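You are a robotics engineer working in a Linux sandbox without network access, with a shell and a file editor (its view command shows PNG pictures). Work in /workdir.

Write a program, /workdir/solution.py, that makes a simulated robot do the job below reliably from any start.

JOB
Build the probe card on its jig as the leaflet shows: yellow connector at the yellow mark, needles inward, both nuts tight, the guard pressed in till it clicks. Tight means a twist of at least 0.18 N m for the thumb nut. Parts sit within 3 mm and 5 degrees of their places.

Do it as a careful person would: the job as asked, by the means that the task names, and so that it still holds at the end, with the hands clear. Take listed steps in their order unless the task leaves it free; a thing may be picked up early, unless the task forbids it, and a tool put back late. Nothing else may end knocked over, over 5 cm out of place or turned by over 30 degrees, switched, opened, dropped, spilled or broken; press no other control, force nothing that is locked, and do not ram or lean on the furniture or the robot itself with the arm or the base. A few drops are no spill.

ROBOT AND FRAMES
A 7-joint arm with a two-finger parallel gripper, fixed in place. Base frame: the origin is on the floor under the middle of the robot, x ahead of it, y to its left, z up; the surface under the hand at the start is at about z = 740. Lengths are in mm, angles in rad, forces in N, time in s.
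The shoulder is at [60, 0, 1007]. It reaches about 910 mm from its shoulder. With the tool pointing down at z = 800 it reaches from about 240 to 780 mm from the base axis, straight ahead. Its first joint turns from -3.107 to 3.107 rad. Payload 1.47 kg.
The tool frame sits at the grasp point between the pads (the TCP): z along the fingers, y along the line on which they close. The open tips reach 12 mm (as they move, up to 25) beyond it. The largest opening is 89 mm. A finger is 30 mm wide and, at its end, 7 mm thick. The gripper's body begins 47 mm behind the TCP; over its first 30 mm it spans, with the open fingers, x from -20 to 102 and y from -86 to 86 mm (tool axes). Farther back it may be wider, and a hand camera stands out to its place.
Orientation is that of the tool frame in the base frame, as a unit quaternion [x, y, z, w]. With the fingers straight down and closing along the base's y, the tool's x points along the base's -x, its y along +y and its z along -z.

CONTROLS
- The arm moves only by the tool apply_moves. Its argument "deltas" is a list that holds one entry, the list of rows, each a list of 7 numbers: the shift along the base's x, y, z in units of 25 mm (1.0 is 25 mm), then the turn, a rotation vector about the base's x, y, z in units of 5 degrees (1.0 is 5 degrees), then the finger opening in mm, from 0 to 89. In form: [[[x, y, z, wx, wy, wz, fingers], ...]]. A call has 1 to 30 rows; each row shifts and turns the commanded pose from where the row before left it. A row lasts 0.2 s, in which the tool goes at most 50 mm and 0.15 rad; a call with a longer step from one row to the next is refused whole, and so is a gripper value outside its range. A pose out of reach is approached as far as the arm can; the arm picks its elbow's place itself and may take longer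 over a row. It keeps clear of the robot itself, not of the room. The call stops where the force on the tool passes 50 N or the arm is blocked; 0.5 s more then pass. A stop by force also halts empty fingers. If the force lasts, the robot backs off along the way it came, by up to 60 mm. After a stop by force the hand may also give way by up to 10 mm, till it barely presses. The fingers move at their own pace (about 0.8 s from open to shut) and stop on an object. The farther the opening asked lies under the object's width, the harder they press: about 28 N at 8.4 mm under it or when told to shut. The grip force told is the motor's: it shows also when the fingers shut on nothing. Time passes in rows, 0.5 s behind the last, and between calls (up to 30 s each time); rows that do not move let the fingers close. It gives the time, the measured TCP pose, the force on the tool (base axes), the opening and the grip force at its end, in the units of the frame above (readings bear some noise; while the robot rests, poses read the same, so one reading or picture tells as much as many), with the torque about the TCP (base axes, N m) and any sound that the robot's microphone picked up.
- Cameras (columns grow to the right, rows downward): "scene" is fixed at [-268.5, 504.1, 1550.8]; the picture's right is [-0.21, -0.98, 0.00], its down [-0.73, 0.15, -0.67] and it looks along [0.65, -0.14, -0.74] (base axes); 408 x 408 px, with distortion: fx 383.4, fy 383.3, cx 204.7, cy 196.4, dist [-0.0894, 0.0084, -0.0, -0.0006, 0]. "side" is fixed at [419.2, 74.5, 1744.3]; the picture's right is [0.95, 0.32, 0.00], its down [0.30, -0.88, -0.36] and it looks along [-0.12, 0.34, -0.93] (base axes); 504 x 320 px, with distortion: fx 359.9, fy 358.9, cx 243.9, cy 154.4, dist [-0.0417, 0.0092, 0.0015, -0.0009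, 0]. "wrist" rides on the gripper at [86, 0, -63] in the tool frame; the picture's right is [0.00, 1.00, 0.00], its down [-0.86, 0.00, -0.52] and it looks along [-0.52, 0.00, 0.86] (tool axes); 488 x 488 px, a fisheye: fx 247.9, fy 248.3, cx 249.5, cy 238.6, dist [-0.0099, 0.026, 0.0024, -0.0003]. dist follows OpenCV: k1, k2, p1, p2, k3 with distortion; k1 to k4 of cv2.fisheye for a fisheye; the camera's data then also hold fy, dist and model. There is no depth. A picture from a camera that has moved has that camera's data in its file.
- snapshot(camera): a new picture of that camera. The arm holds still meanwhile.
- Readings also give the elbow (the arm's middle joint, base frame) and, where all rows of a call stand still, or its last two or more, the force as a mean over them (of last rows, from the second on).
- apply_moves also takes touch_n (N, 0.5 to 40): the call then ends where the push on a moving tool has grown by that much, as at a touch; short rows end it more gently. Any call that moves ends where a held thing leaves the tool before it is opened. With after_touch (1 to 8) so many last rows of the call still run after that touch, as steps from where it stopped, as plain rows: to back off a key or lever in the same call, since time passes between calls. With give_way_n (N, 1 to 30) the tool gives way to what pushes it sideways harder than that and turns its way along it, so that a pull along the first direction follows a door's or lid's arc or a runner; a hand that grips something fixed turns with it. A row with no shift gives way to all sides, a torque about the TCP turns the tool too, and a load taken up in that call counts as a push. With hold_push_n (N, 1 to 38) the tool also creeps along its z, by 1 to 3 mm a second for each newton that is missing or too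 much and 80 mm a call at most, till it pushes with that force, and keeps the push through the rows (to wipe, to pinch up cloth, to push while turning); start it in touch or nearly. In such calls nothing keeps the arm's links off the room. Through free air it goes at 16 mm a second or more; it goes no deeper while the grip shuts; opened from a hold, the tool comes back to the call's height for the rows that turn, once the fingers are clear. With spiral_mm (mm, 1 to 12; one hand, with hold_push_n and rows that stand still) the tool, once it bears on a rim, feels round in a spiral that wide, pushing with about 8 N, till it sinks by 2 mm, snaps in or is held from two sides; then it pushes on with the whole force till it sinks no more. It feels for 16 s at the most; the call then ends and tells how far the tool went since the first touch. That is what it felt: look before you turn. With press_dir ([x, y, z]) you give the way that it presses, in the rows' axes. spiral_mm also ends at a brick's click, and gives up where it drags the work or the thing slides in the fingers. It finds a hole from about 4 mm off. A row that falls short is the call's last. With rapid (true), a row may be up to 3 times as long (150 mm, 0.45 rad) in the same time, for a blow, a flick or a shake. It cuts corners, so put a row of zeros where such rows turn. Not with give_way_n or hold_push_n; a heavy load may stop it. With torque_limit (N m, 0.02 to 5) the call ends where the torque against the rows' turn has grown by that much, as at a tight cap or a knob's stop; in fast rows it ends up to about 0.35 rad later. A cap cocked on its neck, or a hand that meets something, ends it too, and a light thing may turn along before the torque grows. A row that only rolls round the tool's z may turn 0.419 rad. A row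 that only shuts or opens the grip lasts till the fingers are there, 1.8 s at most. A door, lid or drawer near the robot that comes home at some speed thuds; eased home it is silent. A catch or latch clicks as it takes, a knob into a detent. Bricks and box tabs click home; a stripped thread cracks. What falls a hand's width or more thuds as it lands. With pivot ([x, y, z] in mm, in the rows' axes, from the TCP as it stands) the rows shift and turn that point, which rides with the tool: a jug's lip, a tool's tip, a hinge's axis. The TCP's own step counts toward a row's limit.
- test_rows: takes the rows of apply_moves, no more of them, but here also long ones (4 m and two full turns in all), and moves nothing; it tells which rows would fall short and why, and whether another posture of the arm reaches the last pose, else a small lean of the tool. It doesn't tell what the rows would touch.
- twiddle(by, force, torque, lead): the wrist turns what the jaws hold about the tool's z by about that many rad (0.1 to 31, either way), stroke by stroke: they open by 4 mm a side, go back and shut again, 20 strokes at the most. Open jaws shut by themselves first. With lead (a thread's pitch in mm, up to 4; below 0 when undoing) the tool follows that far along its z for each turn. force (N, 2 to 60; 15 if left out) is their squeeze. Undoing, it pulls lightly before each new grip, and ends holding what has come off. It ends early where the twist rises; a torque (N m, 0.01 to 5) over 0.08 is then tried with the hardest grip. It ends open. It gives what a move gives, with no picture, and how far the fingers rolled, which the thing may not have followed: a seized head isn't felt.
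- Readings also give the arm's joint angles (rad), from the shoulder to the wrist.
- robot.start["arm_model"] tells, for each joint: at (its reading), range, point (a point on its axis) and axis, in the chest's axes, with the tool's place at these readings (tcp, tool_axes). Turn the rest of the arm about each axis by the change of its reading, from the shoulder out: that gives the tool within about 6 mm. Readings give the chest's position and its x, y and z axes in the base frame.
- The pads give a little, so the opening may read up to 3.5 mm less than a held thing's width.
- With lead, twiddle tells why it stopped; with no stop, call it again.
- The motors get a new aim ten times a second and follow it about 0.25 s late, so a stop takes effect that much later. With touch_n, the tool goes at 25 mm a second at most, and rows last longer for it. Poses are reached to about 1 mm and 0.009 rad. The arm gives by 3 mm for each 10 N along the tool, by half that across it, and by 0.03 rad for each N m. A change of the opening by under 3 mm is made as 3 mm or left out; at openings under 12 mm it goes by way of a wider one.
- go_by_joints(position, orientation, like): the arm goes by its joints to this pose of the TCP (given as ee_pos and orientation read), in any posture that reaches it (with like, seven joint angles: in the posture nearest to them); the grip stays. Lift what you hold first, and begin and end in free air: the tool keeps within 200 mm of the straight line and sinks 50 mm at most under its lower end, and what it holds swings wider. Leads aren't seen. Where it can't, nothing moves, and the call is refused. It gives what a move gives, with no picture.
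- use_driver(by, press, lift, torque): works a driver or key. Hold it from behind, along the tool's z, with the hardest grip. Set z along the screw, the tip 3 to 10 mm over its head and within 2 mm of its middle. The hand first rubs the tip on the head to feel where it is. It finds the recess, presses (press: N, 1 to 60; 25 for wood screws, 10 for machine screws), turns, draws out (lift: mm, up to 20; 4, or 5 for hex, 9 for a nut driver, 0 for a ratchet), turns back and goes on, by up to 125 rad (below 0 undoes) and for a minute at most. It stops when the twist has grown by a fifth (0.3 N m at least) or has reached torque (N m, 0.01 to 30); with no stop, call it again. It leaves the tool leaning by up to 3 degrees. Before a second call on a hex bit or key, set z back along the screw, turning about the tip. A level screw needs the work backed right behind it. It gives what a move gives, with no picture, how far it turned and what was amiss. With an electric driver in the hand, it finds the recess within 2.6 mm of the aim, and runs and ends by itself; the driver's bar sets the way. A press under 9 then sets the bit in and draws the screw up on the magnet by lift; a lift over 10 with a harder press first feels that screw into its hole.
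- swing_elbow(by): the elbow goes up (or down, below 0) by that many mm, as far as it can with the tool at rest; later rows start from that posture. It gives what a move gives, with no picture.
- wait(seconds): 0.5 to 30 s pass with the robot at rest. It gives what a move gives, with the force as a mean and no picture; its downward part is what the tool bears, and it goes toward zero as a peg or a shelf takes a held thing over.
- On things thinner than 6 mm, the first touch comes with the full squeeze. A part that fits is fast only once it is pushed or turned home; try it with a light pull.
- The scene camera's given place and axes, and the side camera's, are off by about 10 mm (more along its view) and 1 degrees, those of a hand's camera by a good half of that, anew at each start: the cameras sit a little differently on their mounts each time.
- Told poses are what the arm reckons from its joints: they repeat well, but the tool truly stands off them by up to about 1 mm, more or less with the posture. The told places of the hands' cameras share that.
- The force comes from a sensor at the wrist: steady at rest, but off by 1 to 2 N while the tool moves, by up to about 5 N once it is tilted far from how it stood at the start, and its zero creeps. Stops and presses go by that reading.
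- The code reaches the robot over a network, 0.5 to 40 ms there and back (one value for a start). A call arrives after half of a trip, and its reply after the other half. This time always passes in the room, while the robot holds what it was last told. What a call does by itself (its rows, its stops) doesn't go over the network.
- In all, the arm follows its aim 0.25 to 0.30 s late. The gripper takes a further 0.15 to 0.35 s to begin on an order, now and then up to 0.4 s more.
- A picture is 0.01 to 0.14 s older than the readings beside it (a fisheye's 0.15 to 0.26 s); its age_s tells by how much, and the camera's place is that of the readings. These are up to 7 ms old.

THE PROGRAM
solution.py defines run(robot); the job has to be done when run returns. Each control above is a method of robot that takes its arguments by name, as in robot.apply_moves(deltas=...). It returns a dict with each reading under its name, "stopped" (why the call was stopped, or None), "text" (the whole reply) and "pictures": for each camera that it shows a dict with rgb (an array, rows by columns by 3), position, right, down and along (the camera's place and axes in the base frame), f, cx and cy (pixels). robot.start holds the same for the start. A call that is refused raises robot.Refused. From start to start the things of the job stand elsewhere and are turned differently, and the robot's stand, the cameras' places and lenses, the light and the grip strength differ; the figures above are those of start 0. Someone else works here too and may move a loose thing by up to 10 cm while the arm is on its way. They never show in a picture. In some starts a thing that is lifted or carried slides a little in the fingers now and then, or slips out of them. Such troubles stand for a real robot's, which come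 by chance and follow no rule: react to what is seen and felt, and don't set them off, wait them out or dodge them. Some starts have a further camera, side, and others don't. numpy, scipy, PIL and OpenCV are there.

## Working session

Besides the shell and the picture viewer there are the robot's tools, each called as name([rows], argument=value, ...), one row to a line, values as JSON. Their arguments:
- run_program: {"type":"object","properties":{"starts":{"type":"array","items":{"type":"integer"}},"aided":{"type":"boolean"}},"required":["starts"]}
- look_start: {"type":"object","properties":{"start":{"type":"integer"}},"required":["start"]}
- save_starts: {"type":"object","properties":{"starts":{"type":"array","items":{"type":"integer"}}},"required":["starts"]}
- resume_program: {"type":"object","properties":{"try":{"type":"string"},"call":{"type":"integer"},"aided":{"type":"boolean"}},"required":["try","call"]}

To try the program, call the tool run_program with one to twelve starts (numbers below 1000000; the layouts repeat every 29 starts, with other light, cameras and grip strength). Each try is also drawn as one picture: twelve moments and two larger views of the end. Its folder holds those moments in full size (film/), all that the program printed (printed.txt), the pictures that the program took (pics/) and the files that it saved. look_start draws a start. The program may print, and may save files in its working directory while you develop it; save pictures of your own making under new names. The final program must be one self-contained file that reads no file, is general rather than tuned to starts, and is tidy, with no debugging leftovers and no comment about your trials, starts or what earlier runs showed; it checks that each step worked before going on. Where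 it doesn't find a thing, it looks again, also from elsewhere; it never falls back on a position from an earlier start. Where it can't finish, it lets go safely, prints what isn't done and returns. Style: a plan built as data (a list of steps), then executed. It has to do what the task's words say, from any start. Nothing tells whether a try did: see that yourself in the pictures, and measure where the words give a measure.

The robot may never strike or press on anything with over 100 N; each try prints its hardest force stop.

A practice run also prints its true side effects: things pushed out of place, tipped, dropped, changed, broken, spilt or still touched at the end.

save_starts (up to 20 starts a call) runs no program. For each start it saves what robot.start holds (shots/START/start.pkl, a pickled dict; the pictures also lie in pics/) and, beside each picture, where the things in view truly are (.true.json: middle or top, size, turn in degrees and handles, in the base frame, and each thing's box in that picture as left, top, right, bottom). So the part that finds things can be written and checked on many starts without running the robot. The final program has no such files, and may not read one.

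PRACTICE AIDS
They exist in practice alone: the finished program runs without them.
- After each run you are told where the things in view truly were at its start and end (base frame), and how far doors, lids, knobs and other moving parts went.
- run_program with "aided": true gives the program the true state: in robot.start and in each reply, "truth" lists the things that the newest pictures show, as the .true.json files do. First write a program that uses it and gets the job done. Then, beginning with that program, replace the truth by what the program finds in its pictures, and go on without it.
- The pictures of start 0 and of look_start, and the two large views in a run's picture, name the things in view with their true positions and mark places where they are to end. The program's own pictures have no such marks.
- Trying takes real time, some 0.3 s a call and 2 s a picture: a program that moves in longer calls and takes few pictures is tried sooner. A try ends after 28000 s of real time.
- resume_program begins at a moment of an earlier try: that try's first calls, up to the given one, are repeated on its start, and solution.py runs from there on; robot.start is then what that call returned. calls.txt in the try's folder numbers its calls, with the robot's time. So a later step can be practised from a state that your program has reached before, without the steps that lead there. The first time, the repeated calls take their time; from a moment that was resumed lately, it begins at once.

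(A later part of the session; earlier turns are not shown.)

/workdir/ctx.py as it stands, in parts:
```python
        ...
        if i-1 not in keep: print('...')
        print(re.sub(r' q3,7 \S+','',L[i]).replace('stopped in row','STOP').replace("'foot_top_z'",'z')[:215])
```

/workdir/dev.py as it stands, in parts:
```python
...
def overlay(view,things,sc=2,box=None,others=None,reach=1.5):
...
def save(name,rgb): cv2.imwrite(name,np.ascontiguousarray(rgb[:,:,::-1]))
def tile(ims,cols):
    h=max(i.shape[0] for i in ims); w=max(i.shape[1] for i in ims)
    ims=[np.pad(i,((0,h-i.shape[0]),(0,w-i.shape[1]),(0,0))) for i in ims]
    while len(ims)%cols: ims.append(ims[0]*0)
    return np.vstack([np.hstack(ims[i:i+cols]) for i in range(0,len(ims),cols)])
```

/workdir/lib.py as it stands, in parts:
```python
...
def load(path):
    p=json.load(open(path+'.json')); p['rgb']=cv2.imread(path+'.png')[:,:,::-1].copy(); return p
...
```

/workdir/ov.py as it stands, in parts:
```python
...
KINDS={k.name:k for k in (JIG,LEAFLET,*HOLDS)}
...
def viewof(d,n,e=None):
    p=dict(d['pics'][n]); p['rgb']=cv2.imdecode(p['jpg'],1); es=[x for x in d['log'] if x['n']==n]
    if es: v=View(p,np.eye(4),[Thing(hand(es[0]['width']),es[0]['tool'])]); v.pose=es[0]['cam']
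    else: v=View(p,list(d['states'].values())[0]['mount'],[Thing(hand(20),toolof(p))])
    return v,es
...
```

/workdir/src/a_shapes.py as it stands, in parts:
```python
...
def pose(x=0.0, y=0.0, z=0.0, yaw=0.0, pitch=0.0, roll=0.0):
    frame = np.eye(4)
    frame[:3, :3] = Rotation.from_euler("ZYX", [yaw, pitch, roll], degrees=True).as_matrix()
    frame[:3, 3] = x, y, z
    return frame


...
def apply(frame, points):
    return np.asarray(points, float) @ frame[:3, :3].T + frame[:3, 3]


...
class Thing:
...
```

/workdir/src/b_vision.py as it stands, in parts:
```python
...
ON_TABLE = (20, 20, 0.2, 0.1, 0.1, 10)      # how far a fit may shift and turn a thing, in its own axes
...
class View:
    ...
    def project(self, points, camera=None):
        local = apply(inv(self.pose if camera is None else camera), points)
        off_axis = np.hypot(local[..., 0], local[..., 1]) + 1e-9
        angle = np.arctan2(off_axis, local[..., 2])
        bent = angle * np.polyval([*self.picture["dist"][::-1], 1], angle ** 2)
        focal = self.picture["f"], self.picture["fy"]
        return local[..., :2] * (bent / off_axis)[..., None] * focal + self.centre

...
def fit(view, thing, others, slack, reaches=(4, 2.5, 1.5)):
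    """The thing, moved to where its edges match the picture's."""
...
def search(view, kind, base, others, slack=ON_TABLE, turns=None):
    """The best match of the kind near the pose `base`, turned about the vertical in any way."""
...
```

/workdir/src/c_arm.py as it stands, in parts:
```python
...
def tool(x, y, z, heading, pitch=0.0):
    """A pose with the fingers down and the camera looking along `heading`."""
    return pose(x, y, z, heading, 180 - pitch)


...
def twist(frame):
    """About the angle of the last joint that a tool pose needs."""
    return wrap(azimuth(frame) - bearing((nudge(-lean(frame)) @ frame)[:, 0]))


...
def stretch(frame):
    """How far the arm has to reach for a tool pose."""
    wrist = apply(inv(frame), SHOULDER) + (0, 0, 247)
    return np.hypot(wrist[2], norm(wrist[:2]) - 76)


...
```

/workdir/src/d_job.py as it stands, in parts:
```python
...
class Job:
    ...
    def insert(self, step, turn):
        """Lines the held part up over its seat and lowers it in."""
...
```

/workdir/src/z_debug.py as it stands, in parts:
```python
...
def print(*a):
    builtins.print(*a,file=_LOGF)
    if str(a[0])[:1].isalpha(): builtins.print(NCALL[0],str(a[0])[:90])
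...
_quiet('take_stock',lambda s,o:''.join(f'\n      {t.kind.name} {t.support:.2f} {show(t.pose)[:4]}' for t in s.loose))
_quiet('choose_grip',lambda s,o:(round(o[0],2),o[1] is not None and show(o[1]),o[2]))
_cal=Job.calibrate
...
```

```bash
cd /workdir && cat > seg.py <<'EOF'
# seg.py RUNDIRPREFIX from to
import sys,glob,re
f=glob.glob(f'/workdir/runs/{sys.argv[1]}/log.txt')[0]; n=0
for l in open(f):
    m=re.match(r'\s+#(\d+)',l)
    if m: n=int(m[1])
    if int(sys.argv[2])<=n<=int(sys.argv[3]) and not l.startswith('      ') and 'choose_grip' not in l:
        l=re.sub(r' q3,7 \S+','',l.rstrip()) if len(sys.argv)<5 else l.rstrip()
        l=re.sub(r'stopped in row (\d+): (.{12}).*?(\{|$)',r'STOP\1 \2\3',l).replace("'foot_top_z'",'z').replace("'",'').replace('apply','a')
        print(re.sub(r' +',' ',l)[:190])
EOF
python3 seg.py 017_start10 241 250; echo; python3 seg.py 017_start7 203 216; echo; python3 seg.py 016_start3 39 53
```

```text
 #241 a20 p[452.2, 326.6, 835.3] w23.5 F[0.1, 0.2, -2.1]
 #242 a14 p[451.9, 326.9, 835.5] w23.5 F[0.3, 0.6, -1.8]
 #243 a14 p[504.8, 488.0, 824.7] w23.5 F[0.5, 0.3, -1.6]
 fit pic244 board sup 0.80 at [474.41 460.49 753.77 -45.7 -0.1 0.07] d [ 0.2 0.23 -0.37 -0.35 -0.09 0.04] TRUE [-0. -0.55 0.72] {yaw: -45.0, tilt: 0, z: [754.0, 775.0]}
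 fit pic244 clamp ring sup 0.87 at [474.89 462.28 797.01 134.61 0.1 0.02] d [-0.37 -1.34 -0.18 0.06 0.09 0.35] TRUE [0.42 0.83 0.59] {yaw: 135.0, tilt: 0, z: [797.0, 807.0]}
 #245 a1 p[503.6, 486.6, 822.3] w23.5 F[0.2, 0.5, -2.1]
 #246 a11 {touch_n: 8} p[504.5, 486.6, 803.7] w23.5 F[-0.3, -1.2, 4.5]
 #247 a2 p[504.5, 486.7, 803.7] w23.5 F[-0.5, -1.1, 4.4]
 #248 a2 p[504.5, 486.6, 803.6] w36.0 F[0.3, 0.2, -0.1]
 #249 a7 p[504.2, 486.1, 872.1] w36.0 F[0.5, 0.4, -0.2]
 fit pic250 clamp ring sup 0.79 at [474.09 460.59 775.66 134.54 -0.01 0.11] d [ 0.09 -0.08 0.52 -0.12 -0.03 0.14] TRUE [0.35 1.2 1.94] {yaw: 134.0, tilt: 2, z: [774.0, 790.0]}
== thumb nut 1 after call 250 t=416.1

 #203 a20 p[488.3, 219.7, 834.1] w23.2 F[-0.2, 0.2, -1.6]
 #204 a18 p[487.6, 219.7, 833.9] w23.2 F[-0.5, 0.3, -1.5]
 #205 a12 p[469.0, 355.0, 823.3] w23.2 F[-0.3, 0.4, -1.5]
 fit pic206 board sup 0.85 at [508.56 355.24 754.13 -44.81 -0.2 0.07] d [-1.21 -0.14 0.11 0.08 -0.1 0.03] TRUE [ 1.24 -0.49 0.36] {yaw: -45.0, tilt: 0, z: [754.0, 775.0]}
 fit pic206 clamp ring sup 0.83 at [508.83 355.31 797.32 134.85 0.39 0. ] d [ 0.74 0.15 0.66 -0.37 0.3 0.01] TRUE [-0.37 0.1 -0.72] {yaw: 135.0, tilt: 0, z: [797.0, 806.0]}
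 #207 a1 p[469.0, 354.7, 820.7] w23.2 F[-0.2, 0.3, -1.6]
 #208 a11 {touch_n: 8} p[469.1, 354.8, 803.2] w23.7 F[-0.6, -0.1, 0.4] STOP11 the force on
 #209 a2 p[469.2, 354.8, 803.4] w23.7 F[-0.6, 0.1, 0.6]
 fit pic210 board sup 0.83 at [508.53 355.36 754.18 -44.82 -0.2 0.07] d [-1.32 -0.08 0.16 0.08 -0.09 0.04] TRUE [ 1.35 -0.55 0.31] {yaw: -45.0, tilt: 0, z: [754.0, 775.0]}
 fit pic210 clamp ring sup 0.84 at [508.98 355.12 778.15 135.13 2.07 -0.09] d [-0.06 0.28 0.56 -0.12 1.45 0.02] TRUE [-1.65 0.07 -0.61] {yaw: 135.0, tilt: 2, z: [775.0, 789.0]}
 #211 a7 p[468.6, 354.0, 823.7] w23.2 F[-0.5, 0.3, -1.8]
 fit pic212 board sup 0.87 at [508.55 355.15 754.29 -44.9 -0.21 0.12] d [-1.16 -0.21 0.27 -0. -0.1 0.08] TRUE [ 1.18 -0.41 0.19] {yaw: -45.0, tilt: 0, z: [754.0, 775.0]}
 fit pic212 clamp ring sup 0.82 at [507.96 355.28 797.17 135.28 -0.03 -0.23] d [-0.05 -0.3 -0.29 0.06 0.08 -0.03] TRUE [-1.64 0.16 0.43] {yaw: 135.0, tilt: 1, z: [796.0, 807.0]}
 #213 a1 p[469.2, 354.6, 821.2] w23.2 F[-0.3, 0.4, -1.7]
 #214 a11 {touch_n: 8} p[469.0, 354.6, 806.2] w23.7 F[-1.0, -0.6, 0.4] STOP11 the force on
 #215 a2 p[469.1, 354.6, 806.7] w23.7 F[-0.9, 0.4, 0.0]
 fit pic216 board sup 0.83 at [508.5 355.29 754.21 -44.85 -0.2 0.08] d [-1.29 -0.14 0.19 0.05 -0.1 0.05] TRUE [ 1.32 -0.48 0.28] {yaw: -45.0, tilt: 0, z: [754.0, 775.0]}
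 fit pic216 clamp ring sup 0.85 at [508.29 355.68 780.87 135.09 0.28 -0.32] d [ 0.08 0.27 0.59 -0.19 0.08 -0.09] TRUE [-1. -0.05 -0.27] {yaw: 135.0, tilt: 0, z: [780.0, 790.0]}

 #40 a1 p[452.0, 480.6, 825.4] w14.8 F[0.5, 0.1, -1.6]
 #41 a22 {touch_n: 10} p[452.0, 481.0, 810.0] w14.8 F[-0.3, -0.4, 0.7] STOP12 the force on
 #42 a2 p[452.0, 481.0, 810.0] w14.8 F[-0.1, -0.3, 0.4]
 fit pic43 jig sup 0.86 at [508.3 424.38 740.06 -45.3 0.02 0.02] d [-0.25 -0.55 0.06 -0.15 0.02 0.02] no truth
 fit pic43 board sup 0.88 at [509.27 424.81 780.71 -45.05 -0.12 -0.04] d [-0.01 0.24 -0. -0.03 0.08 -0.09] TRUE [ 0.4 0.72 -0.21] {yaw: -45.0, tilt: 0, z: [780.0, 802.0]}
 #44 a3 p[450.9, 480.3, 824.2] w14.8 F[-0.1, 0.3, -1.6]
 #45 a22 {touch_n: 10} p[451.1, 481.0, 799.5] w15.6 F[0.0, 0.6, 1.3] STOP18 the force on
 #46 a2 p[451.3, 480.9, 800.1] w15.6 F[-0.3, 0.5, 2.1]
 fit pic47 jig sup 0.85 at [507.92 424.43 740.13 -45.41 0.01 0.03] d [-0.55 -0.79 0.13 -0.25 0.01 0.03] no truth
 fit pic47 board sup 0.91 at [508.32 423.89 775.92 -45.42 -3.6 -0.2 ] d [ 0.16 -0.14 4.31 0.03 -2.91 -0.06] TRUE [ 0.99 0.6 -0.43] {yaw: -45.0, tilt: 4, z: [769.0, 803.0]}
 #48 a8 p[452.1, 479.5, 824.7] w14.8 F[1.5, -1.1, -1.2]
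 fit pic49 jig sup 0.85 at [507.91 424.46 740.04 -45.34 0.01 0.02] d [-0.58 -0.78 0.04 -0.18 0.01 0.02] no truth
 fit pic49 board sup 0.91 at [507.72 424.76 790.5 -45.09 3.5 -0.43] d [-0.41 0.56 -3.81 0.29 2.63 -0.2 ] TRUE [0.79 0.36 0.12] {yaw: -45.0, tilt: 4, z: [784.0, 818.0]}
 #50 a5 p[450.9, 480.7, 825.3] w14.8 F[0.3, -0.2, -1.3]
 fit pic51 jig sup 0.92 at [508.17 424.29 740.02 -45.29 0.02 0.01] d [-0.27 -0.71 0.02 -0.13 0.02 0. ] no truth
 fit pic51 board sup 0.91 at [507.43 424.88 794.22 -45.41 1.22 0.05] d [-0.05 0.3 -0.43 0.19 0.3 -0.06] TRUE [ 0.06 0.58 -0.73] {yaw: -45.0, tilt: 1, z: [791.0, 817.0]}
 #52 a1 p[450.7, 480.9, 824.1] w14.8 F[0.5, -0.1, -0.9]
 #53 a22 {touch_n: 10} p[450.9, 480.9, 810.1] w14.8 F[-0.2, -0.3, 0.8] STOP12 the force on
```

```bash
cd /workdir && python3 ov.py 017_start8 1 - 3 5 7 9 && cp tmp/a.png tmp/b.png && python3 ov.py 017_start4 2 100,60,400,360 184r 186r 188r && cp tmp/a.png tmp/c.png && python3 ov.py 017_start9 2 100,60,400,360 279r 281r 283r && python3 - <<'EOF'
import cv2,numpy as np
ims=[cv2.imread(f'/workdir/tmp/{n}.png') for n in 'bca']
w=max(i.shape[1] for i in ims)
cv2.imwrite('/workdir/tmp/a.png',np.vstack([np.pad(i,((0,0),(0,w-i.shape[1]),(0,0))) for i in ims]))
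EOF
```

```text
Traceback (most recent call last):
  File "/workdir/ov.py", line 13, in <module>
    raw=n.endswith('r'); n=int(n.rstrip('r')); v,es=viewof(d,n); last={e['kind']:e for e in es}
                                                    ~~~~~~^^^^^
  File "/workdir/ov.py", line 6, in viewof
    p=dict(d['pics'][n]); p['rgb']=cv2.imdecode(p['jpg'],1); es=[x for x in d['log'] if x['n']==n]
           ~~~~~~~~~^^^
KeyError: 184
```

```bash
cd /workdir && cat > tries.py <<'EOF'
# tries.py RUN : TCP heights at which the lowering moves ended, per step
import sys,glob,re
for f in sorted(glob.glob(f'/workdir/runs/{sys.argv[1]}*/log.txt'),key=lambda f:(f.split('_')[0],int(re.search(r'start(\d+)',f)[1]))):
    out=[]
    for sec in open(f).read().split('\n== ')[1:]:
        name=sec.split(' after')[0]
        if not re.search(sys.argv[2],name): continue
        zs=re.findall(r"\{'touch_n': (?:10|8|6|4)\} p\[\S+ \S+ (\S+)\] w\S+ F\[\S+ \S+ (\S+)\]",sec)
        out.append(name[:5]+name[-1]+':'+','.join(f'{float(z):.0f}' for z,_ in zs))
    print(f.split('/')[-2][4:],' '.join(out))
EOF
python3 tries.py '01[67]' 'board|clamp|nut'; python3 - <<'EOF'
import pickle,glob
for r in ('017_start4','017_start9'):
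    d=pickle.load(open(f'/workdir/runs/{r}/dbg.pkl','rb')); print([n for n in d['pics'] if n>175 and n<195 or n>272 and n<290])
EOF
```

```text
start1 boards:824,786
start2 boards:784 clamps:801 thumb1:819 thumb2:820
start3 boards:810,800,810,784
start4 boards:784
start5 boards:784 clamps:817,802 thumb1:820 thumb2:819
start6 boards:784 clamps:805,805,802 thumb1:820 thumb2:820
start7 boards:811,785 clamps:803,806,805,807,803,804,767,806,801 thumb1:819 thumb2:819
start8 
start9 boards:784 clamps:801 thumb1:819 thumb2:820
start10 boards:784 clamps:804 thumb1:819 thumb2:820
start11 boards:784 clamps:802 thumb1:819 thumb2:819
start12 boards:784 clamps:802 thumb1:819 thumb2:819
start13 boards:784 clamps:801 thumb1:820 thumb2:823,823,823,823,823,823,822,823,770,823,823,823,823,823,823,823,823,771,823,823,823,822,822,823,823,823,770,823,823,824,823,824,824,823,823,771,823,822,822,822,823,822,822,822,770
start14 
start15 boards:784 clamps:807,803 thumb1:819 thumb2:820
[176, 183, 185, 187, 189, 191, 193, 275, 281, 287]
[181, 185, 191, 193, 277, 279, 281, 283, 285, 287]
```

```bash
cd /workdir && python3 ov.py 017_start8 1 - 3 5 7 9 && cp tmp/a.png tmp/b.png && python3 ov.py 017_start4 2 100,100,400,400 183r 185r 191r && cp tmp/a.png tmp/c.png && python3 ov.py 017_start9 2 100,100,400,400 279r 281r 285r && python3 - <<'EOF'
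import cv2,numpy as np
ims=[cv2.imread(f'/workdir/tmp/{n}.png') for n in 'bca']
w=max(i.shape[1] for i in ims)
cv2.imwrite('/workdir/tmp/a.png',np.vstack([np.pad(i,((0,0),(0,w-i.shape[1]),(0,0))) for i in ims]))
EOF
```

```text
(no output)
```

View /workdir/tmp/a.png

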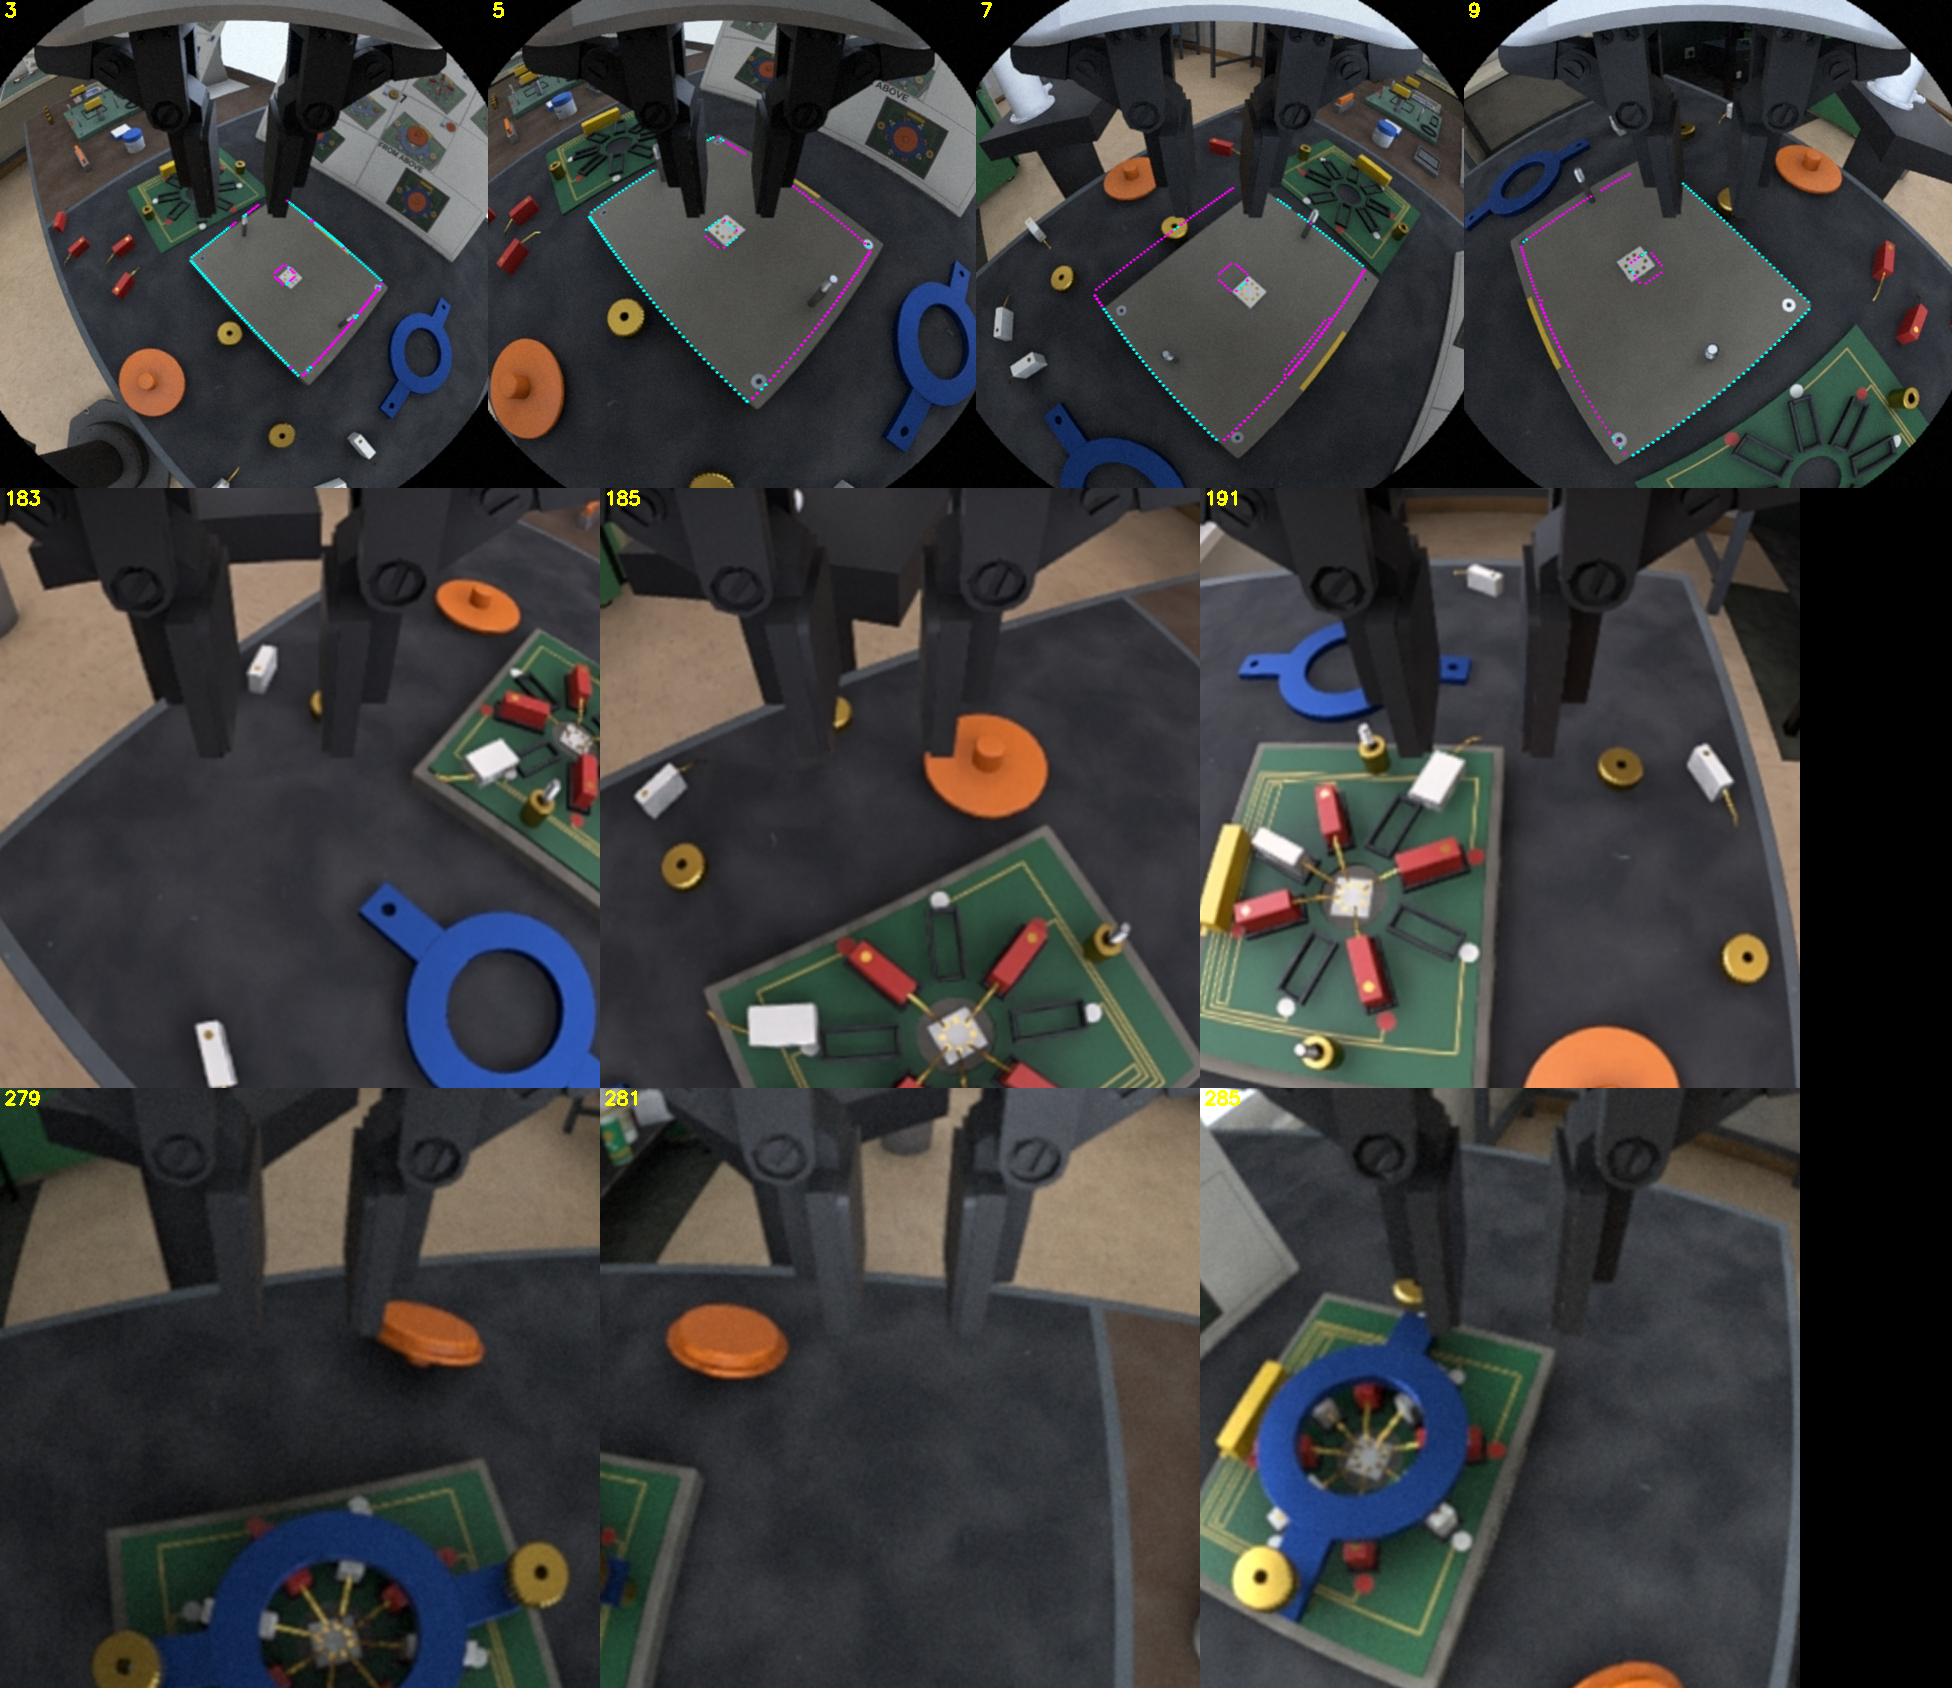

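```bash
cd /workdir && cat > tmp/s1.py <<'EOF'
import sys; sys.path.insert(0,'/workdir')
from ov import *
import collections
D=collections.defaultdict(list); P=collections.defaultdict(list)
for f in sorted(glob.glob('/workdir/runs/01[67]*/dbg.pkl')):
    d=pickle.load(open(f,'rb'))
    if not d['states']: continue
    st=list(d['states'].values())[0]; J=st['fixed'][0][1]
    for n,p,u in st['loose']: P[n].append(apply(inv(J),p[:3,3])[:2])
    prev=None; marg=[]
    for e in d['log']:
        if e['how']=='search' and e['kind']!='jig':
            prev=e
            if 'probe' in e['kind'] and e['support']>.5:
                v,_=viewof(d,e['n']); k=KINDS[e['kind']]
                a=fit(v,Thing(k,e['after']@pose(yaw=180)),[],ON_TABLE).support
                marg.append(f"{e['kind'][0]}{e['support']:.2f}/{a:.2f}")
        elif prev is not None and e['how']=='fit' and e['kind']==prev['kind']:
            dd=e['tool'][:3,:3].T@(e['after'][:3,3]-e['before'][:3,3]); D[e['kind']].append((*dd,e['support'])); prev=None
    print(f.split('/')[-2],' '.join(marg))
for k,v in D.items():
    v=np.array(v); print(k,len(v),'x pct',np.percentile(v[:,0],[2,10,25,50,75,90,98]),'y',np.percentile(v[:,1],[2,50,98]),'sup',np.percentile(v[:,3],[2,10,50]))
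for k,v in P.items(): print(k,np.min(v,0),np.max(v,0))
for r in (400,450,500,550,600,650):
    print(r,[round(stretch(tool(r+60,0,770,180,p))) for p in (-25,0,25,65)])
print(tool(0,0,0,180,65)[:3,:3],twist(tool(500,0,770,180,65)))
EOF
python3 tmp/s1.py; python3 -c "
import pickle;d=pickle.load(open('/workdir/shots/0/start.pkl','rb'));print([j['range'] for j in d['arm_model']['joints']] if 'joints' in d['arm_model'] else d['arm_model'])"
```

```text
016_start1 r0.68/0.54 r0.68/0.54 r0.68/0.54 r0.88/0.60 r0.95/0.60 w0.70/0.54 w0.75/0.43 w0.73/0.61
016_start2 r0.97/0.59 r0.67/0.54 r0.97/0.60 r0.92/0.61 r0.97/0.60 w0.67/0.54 w0.68/0.54 w0.90/0.54 w0.81/0.54
016_start3 r0.81/0.70 r0.97/0.59 r0.80/0.77 r0.94/0.59 r0.70/0.57 r0.97/0.58
017_start10 r0.87/0.54 r0.68/0.54 r0.97/0.60 r0.92/0.59 w0.68/0.54 w0.71/0.54 w0.71/0.54 w0.70/0.54 w0.67/0.54 w0.70/0.54
017_start11 r0.70/0.54 r0.68/0.54 r0.67/0.54 r0.96/0.62 w0.68/0.54 w0.72/0.50 w0.77/0.53 w0.69/0.56
017_start12 r0.68/0.54 r0.68/0.54 r0.97/0.62 r0.97/0.60 w0.68/0.54 w0.76/0.57 w0.88/0.57 w0.77/0.54
017_start13 r0.97/0.61 r0.72/0.54 r0.97/0.60 r0.96/0.58 w0.75/0.54 w0.78/0.54 w0.82/0.54 w0.67/0.54 w0.68/0.54
017_start15 r0.97/0.59 r0.67/0.54 r0.96/0.60 r0.97/0.60 w0.75/0.54 w0.67/0.54 w0.97/0.59 w0.88/0.54
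017_start4 r0.87/0.54 r0.75/0.61 r0.97/0.63 r0.97/0.63 w0.77/0.54 w0.76/0.61 w0.76/0.55 w0.91/0.61 w0.91/0.59 w0.91/0.63
017_start5 r0.69/0.54 r0.88/0.54 r0.68/0.54 r0.76/0.55 r0.97/0.60 w0.68/0.54 w0.68/0.54 w0.68/0.54 w0.86/0.54 w0.67/0.54
017_start6 r0.92/0.54 r0.73/0.61 r0.93/0.61 r0.68/0.54 w0.73/0.61 w0.68/0.54 w0.86/0.58 w0.90/0.59
017_start7 r0.91/0.54 r0.82/0.54 r0.97/0.59 r0.68/0.54 w0.66/0.50 w0.88/0.60 w0.79/0.52 w0.70/0.54
017_start9 r0.95/0.60 r0.97/0.59 r0.91/0.54 r0.97/0.61 r0.96/0.58 w0.67/0.54 w0.90/0.58 w0.65/0.52 w0.89/0.59 w0.70/0.54
board 13 x pct [-1.67 -0.35 -0.2   0.34  0.76  1.18  1.65] y [-1.17 -0.04  1.35] sup [0.89 0.9  0.92]
red probe 53 x pct [-1.4  -1.18 -0.56 -0.11  0.18  1.18  1.48] y [-0.77 -0.01  1.06] sup [0.46 0.52 0.77]
white probe 49 x pct [-1.35 -1.13 -0.8  -0.33  0.17  1.02  1.98] y [-0.81  0.06  1.01] sup [0.4  0.5  0.69]
clamp ring 11 x pct [-1.45 -1.24 -0.81  0.13  0.88  1.04  1.18] y [-1.15  0.12  1.43] sup [0.72 0.78 0.83]
thumb nut 24 x pct [-0.66 -0.46 -0.25  0.    0.3   0.9   1.03] y [-1.23 -0.08  1.43] sup [0.39 0.46 0.62]
guard 9 x pct [-0.57 -0.13  0.05  0.13  0.22  1.11  3.1 ] y [-0.97  0.19  1.87] sup [0.44 0.8  0.95]
board [-247.51    7.11] [-200.16  107.9 ]
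clamp ring [170.73 -34.9 ] [234.87 104.46]
guard [ -94.22 -218.95] [  54.77 -110.15]
thumb nut [-205.23 -226.36] [178.9  78. ]
red probe [-313.28 -224.57] [-29.72 -52.66]
white probe [  65.01 -240.49] [304.81 -21.78]
400 [231, 324, 436, 595]
450 [280, 374, 486, 645]
500 [330, 424, 536, 695]
550 [379, 474, 586, 744]
600 [429, 524, 636, 794]
650 [479, 574, 686, 844]
[[ 0.42 -0.   -0.91]
 [-0.   -1.    0.  ]
 [-0.91  0.   -0.42]] 0.0
{'at': [1.0479, -0.55816, -0.44262, 2.35166, -0.23894, 1.31388, -2.41868], 'range': [[-3.05433, 3.05433], [-2.02458, 2.05949], [-3.05433, 3.05433], [-0.05236, 3.15905], [-3.05433, 3.05433], [-1.65806, 3.10669], [-3.05433, 3.05433]], 'point': [[60.0, 0.0, 0.0], [60.0, 0.0, 0.0], [-17.5, -134.5, 248.5], [22.1, -110.8, 273.7], [295.8, 108.6, 258.4], [295.8, 108.6, 258.4], [352.4, 158.9, 161.2]], 'axis': [[0.0, 0.0, 1.0], [-0.8664, 0.4994, 0.0], [-0.2645, -0.4589, 0.8482], [-0.6015, 0.766, 0.2268], [0.7216, 0.6428, -0.257], [-0.6655, 0.7464, -0.002], [-0.001, -0.0035, -1.0]], 'slides': [False, False, False, False, False, False, False], 'tcp': [352.3, 158.3, 11.4], 'tool_axes': [[-1.0, -0.0052, 0.001], [-0.0052, 1.0, -0.0035], [-0.001, -0.0035, -1.0]]}
```

```bash
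cd /workdir && cat > tmp/s2.py <<'EOF'
import sys; sys.path.insert(0,'/workdir')
from ov import *
ims=[]
for f in sorted(glob.glob('/workdir/runs/017*/dbg.pkl')):
    d=pickle.load(open(f,'rb')); c=0
    for e in d['log']:
        if e['how']=='search' and 'probe' in e['kind'] and .5<e['support']<.7 and c<2:
            v,_=viewof(d,e['n']); t=Thing(KINDS[e['kind']],e['after']); u=v.project(apply(t.pose,(-10,0,9))).astype(int); c+=1
            box=(u[0]-22,u[1]-42,u[0]+22,u[1]+42)
            ims+= [overlay(v,[t],4,box),overlay(v,[],4,box)]
save('/workdir/tmp/a.png',tile(ims[:30],10))
EOF
python3 tmp/s2.py
```

```text
(no output)
```

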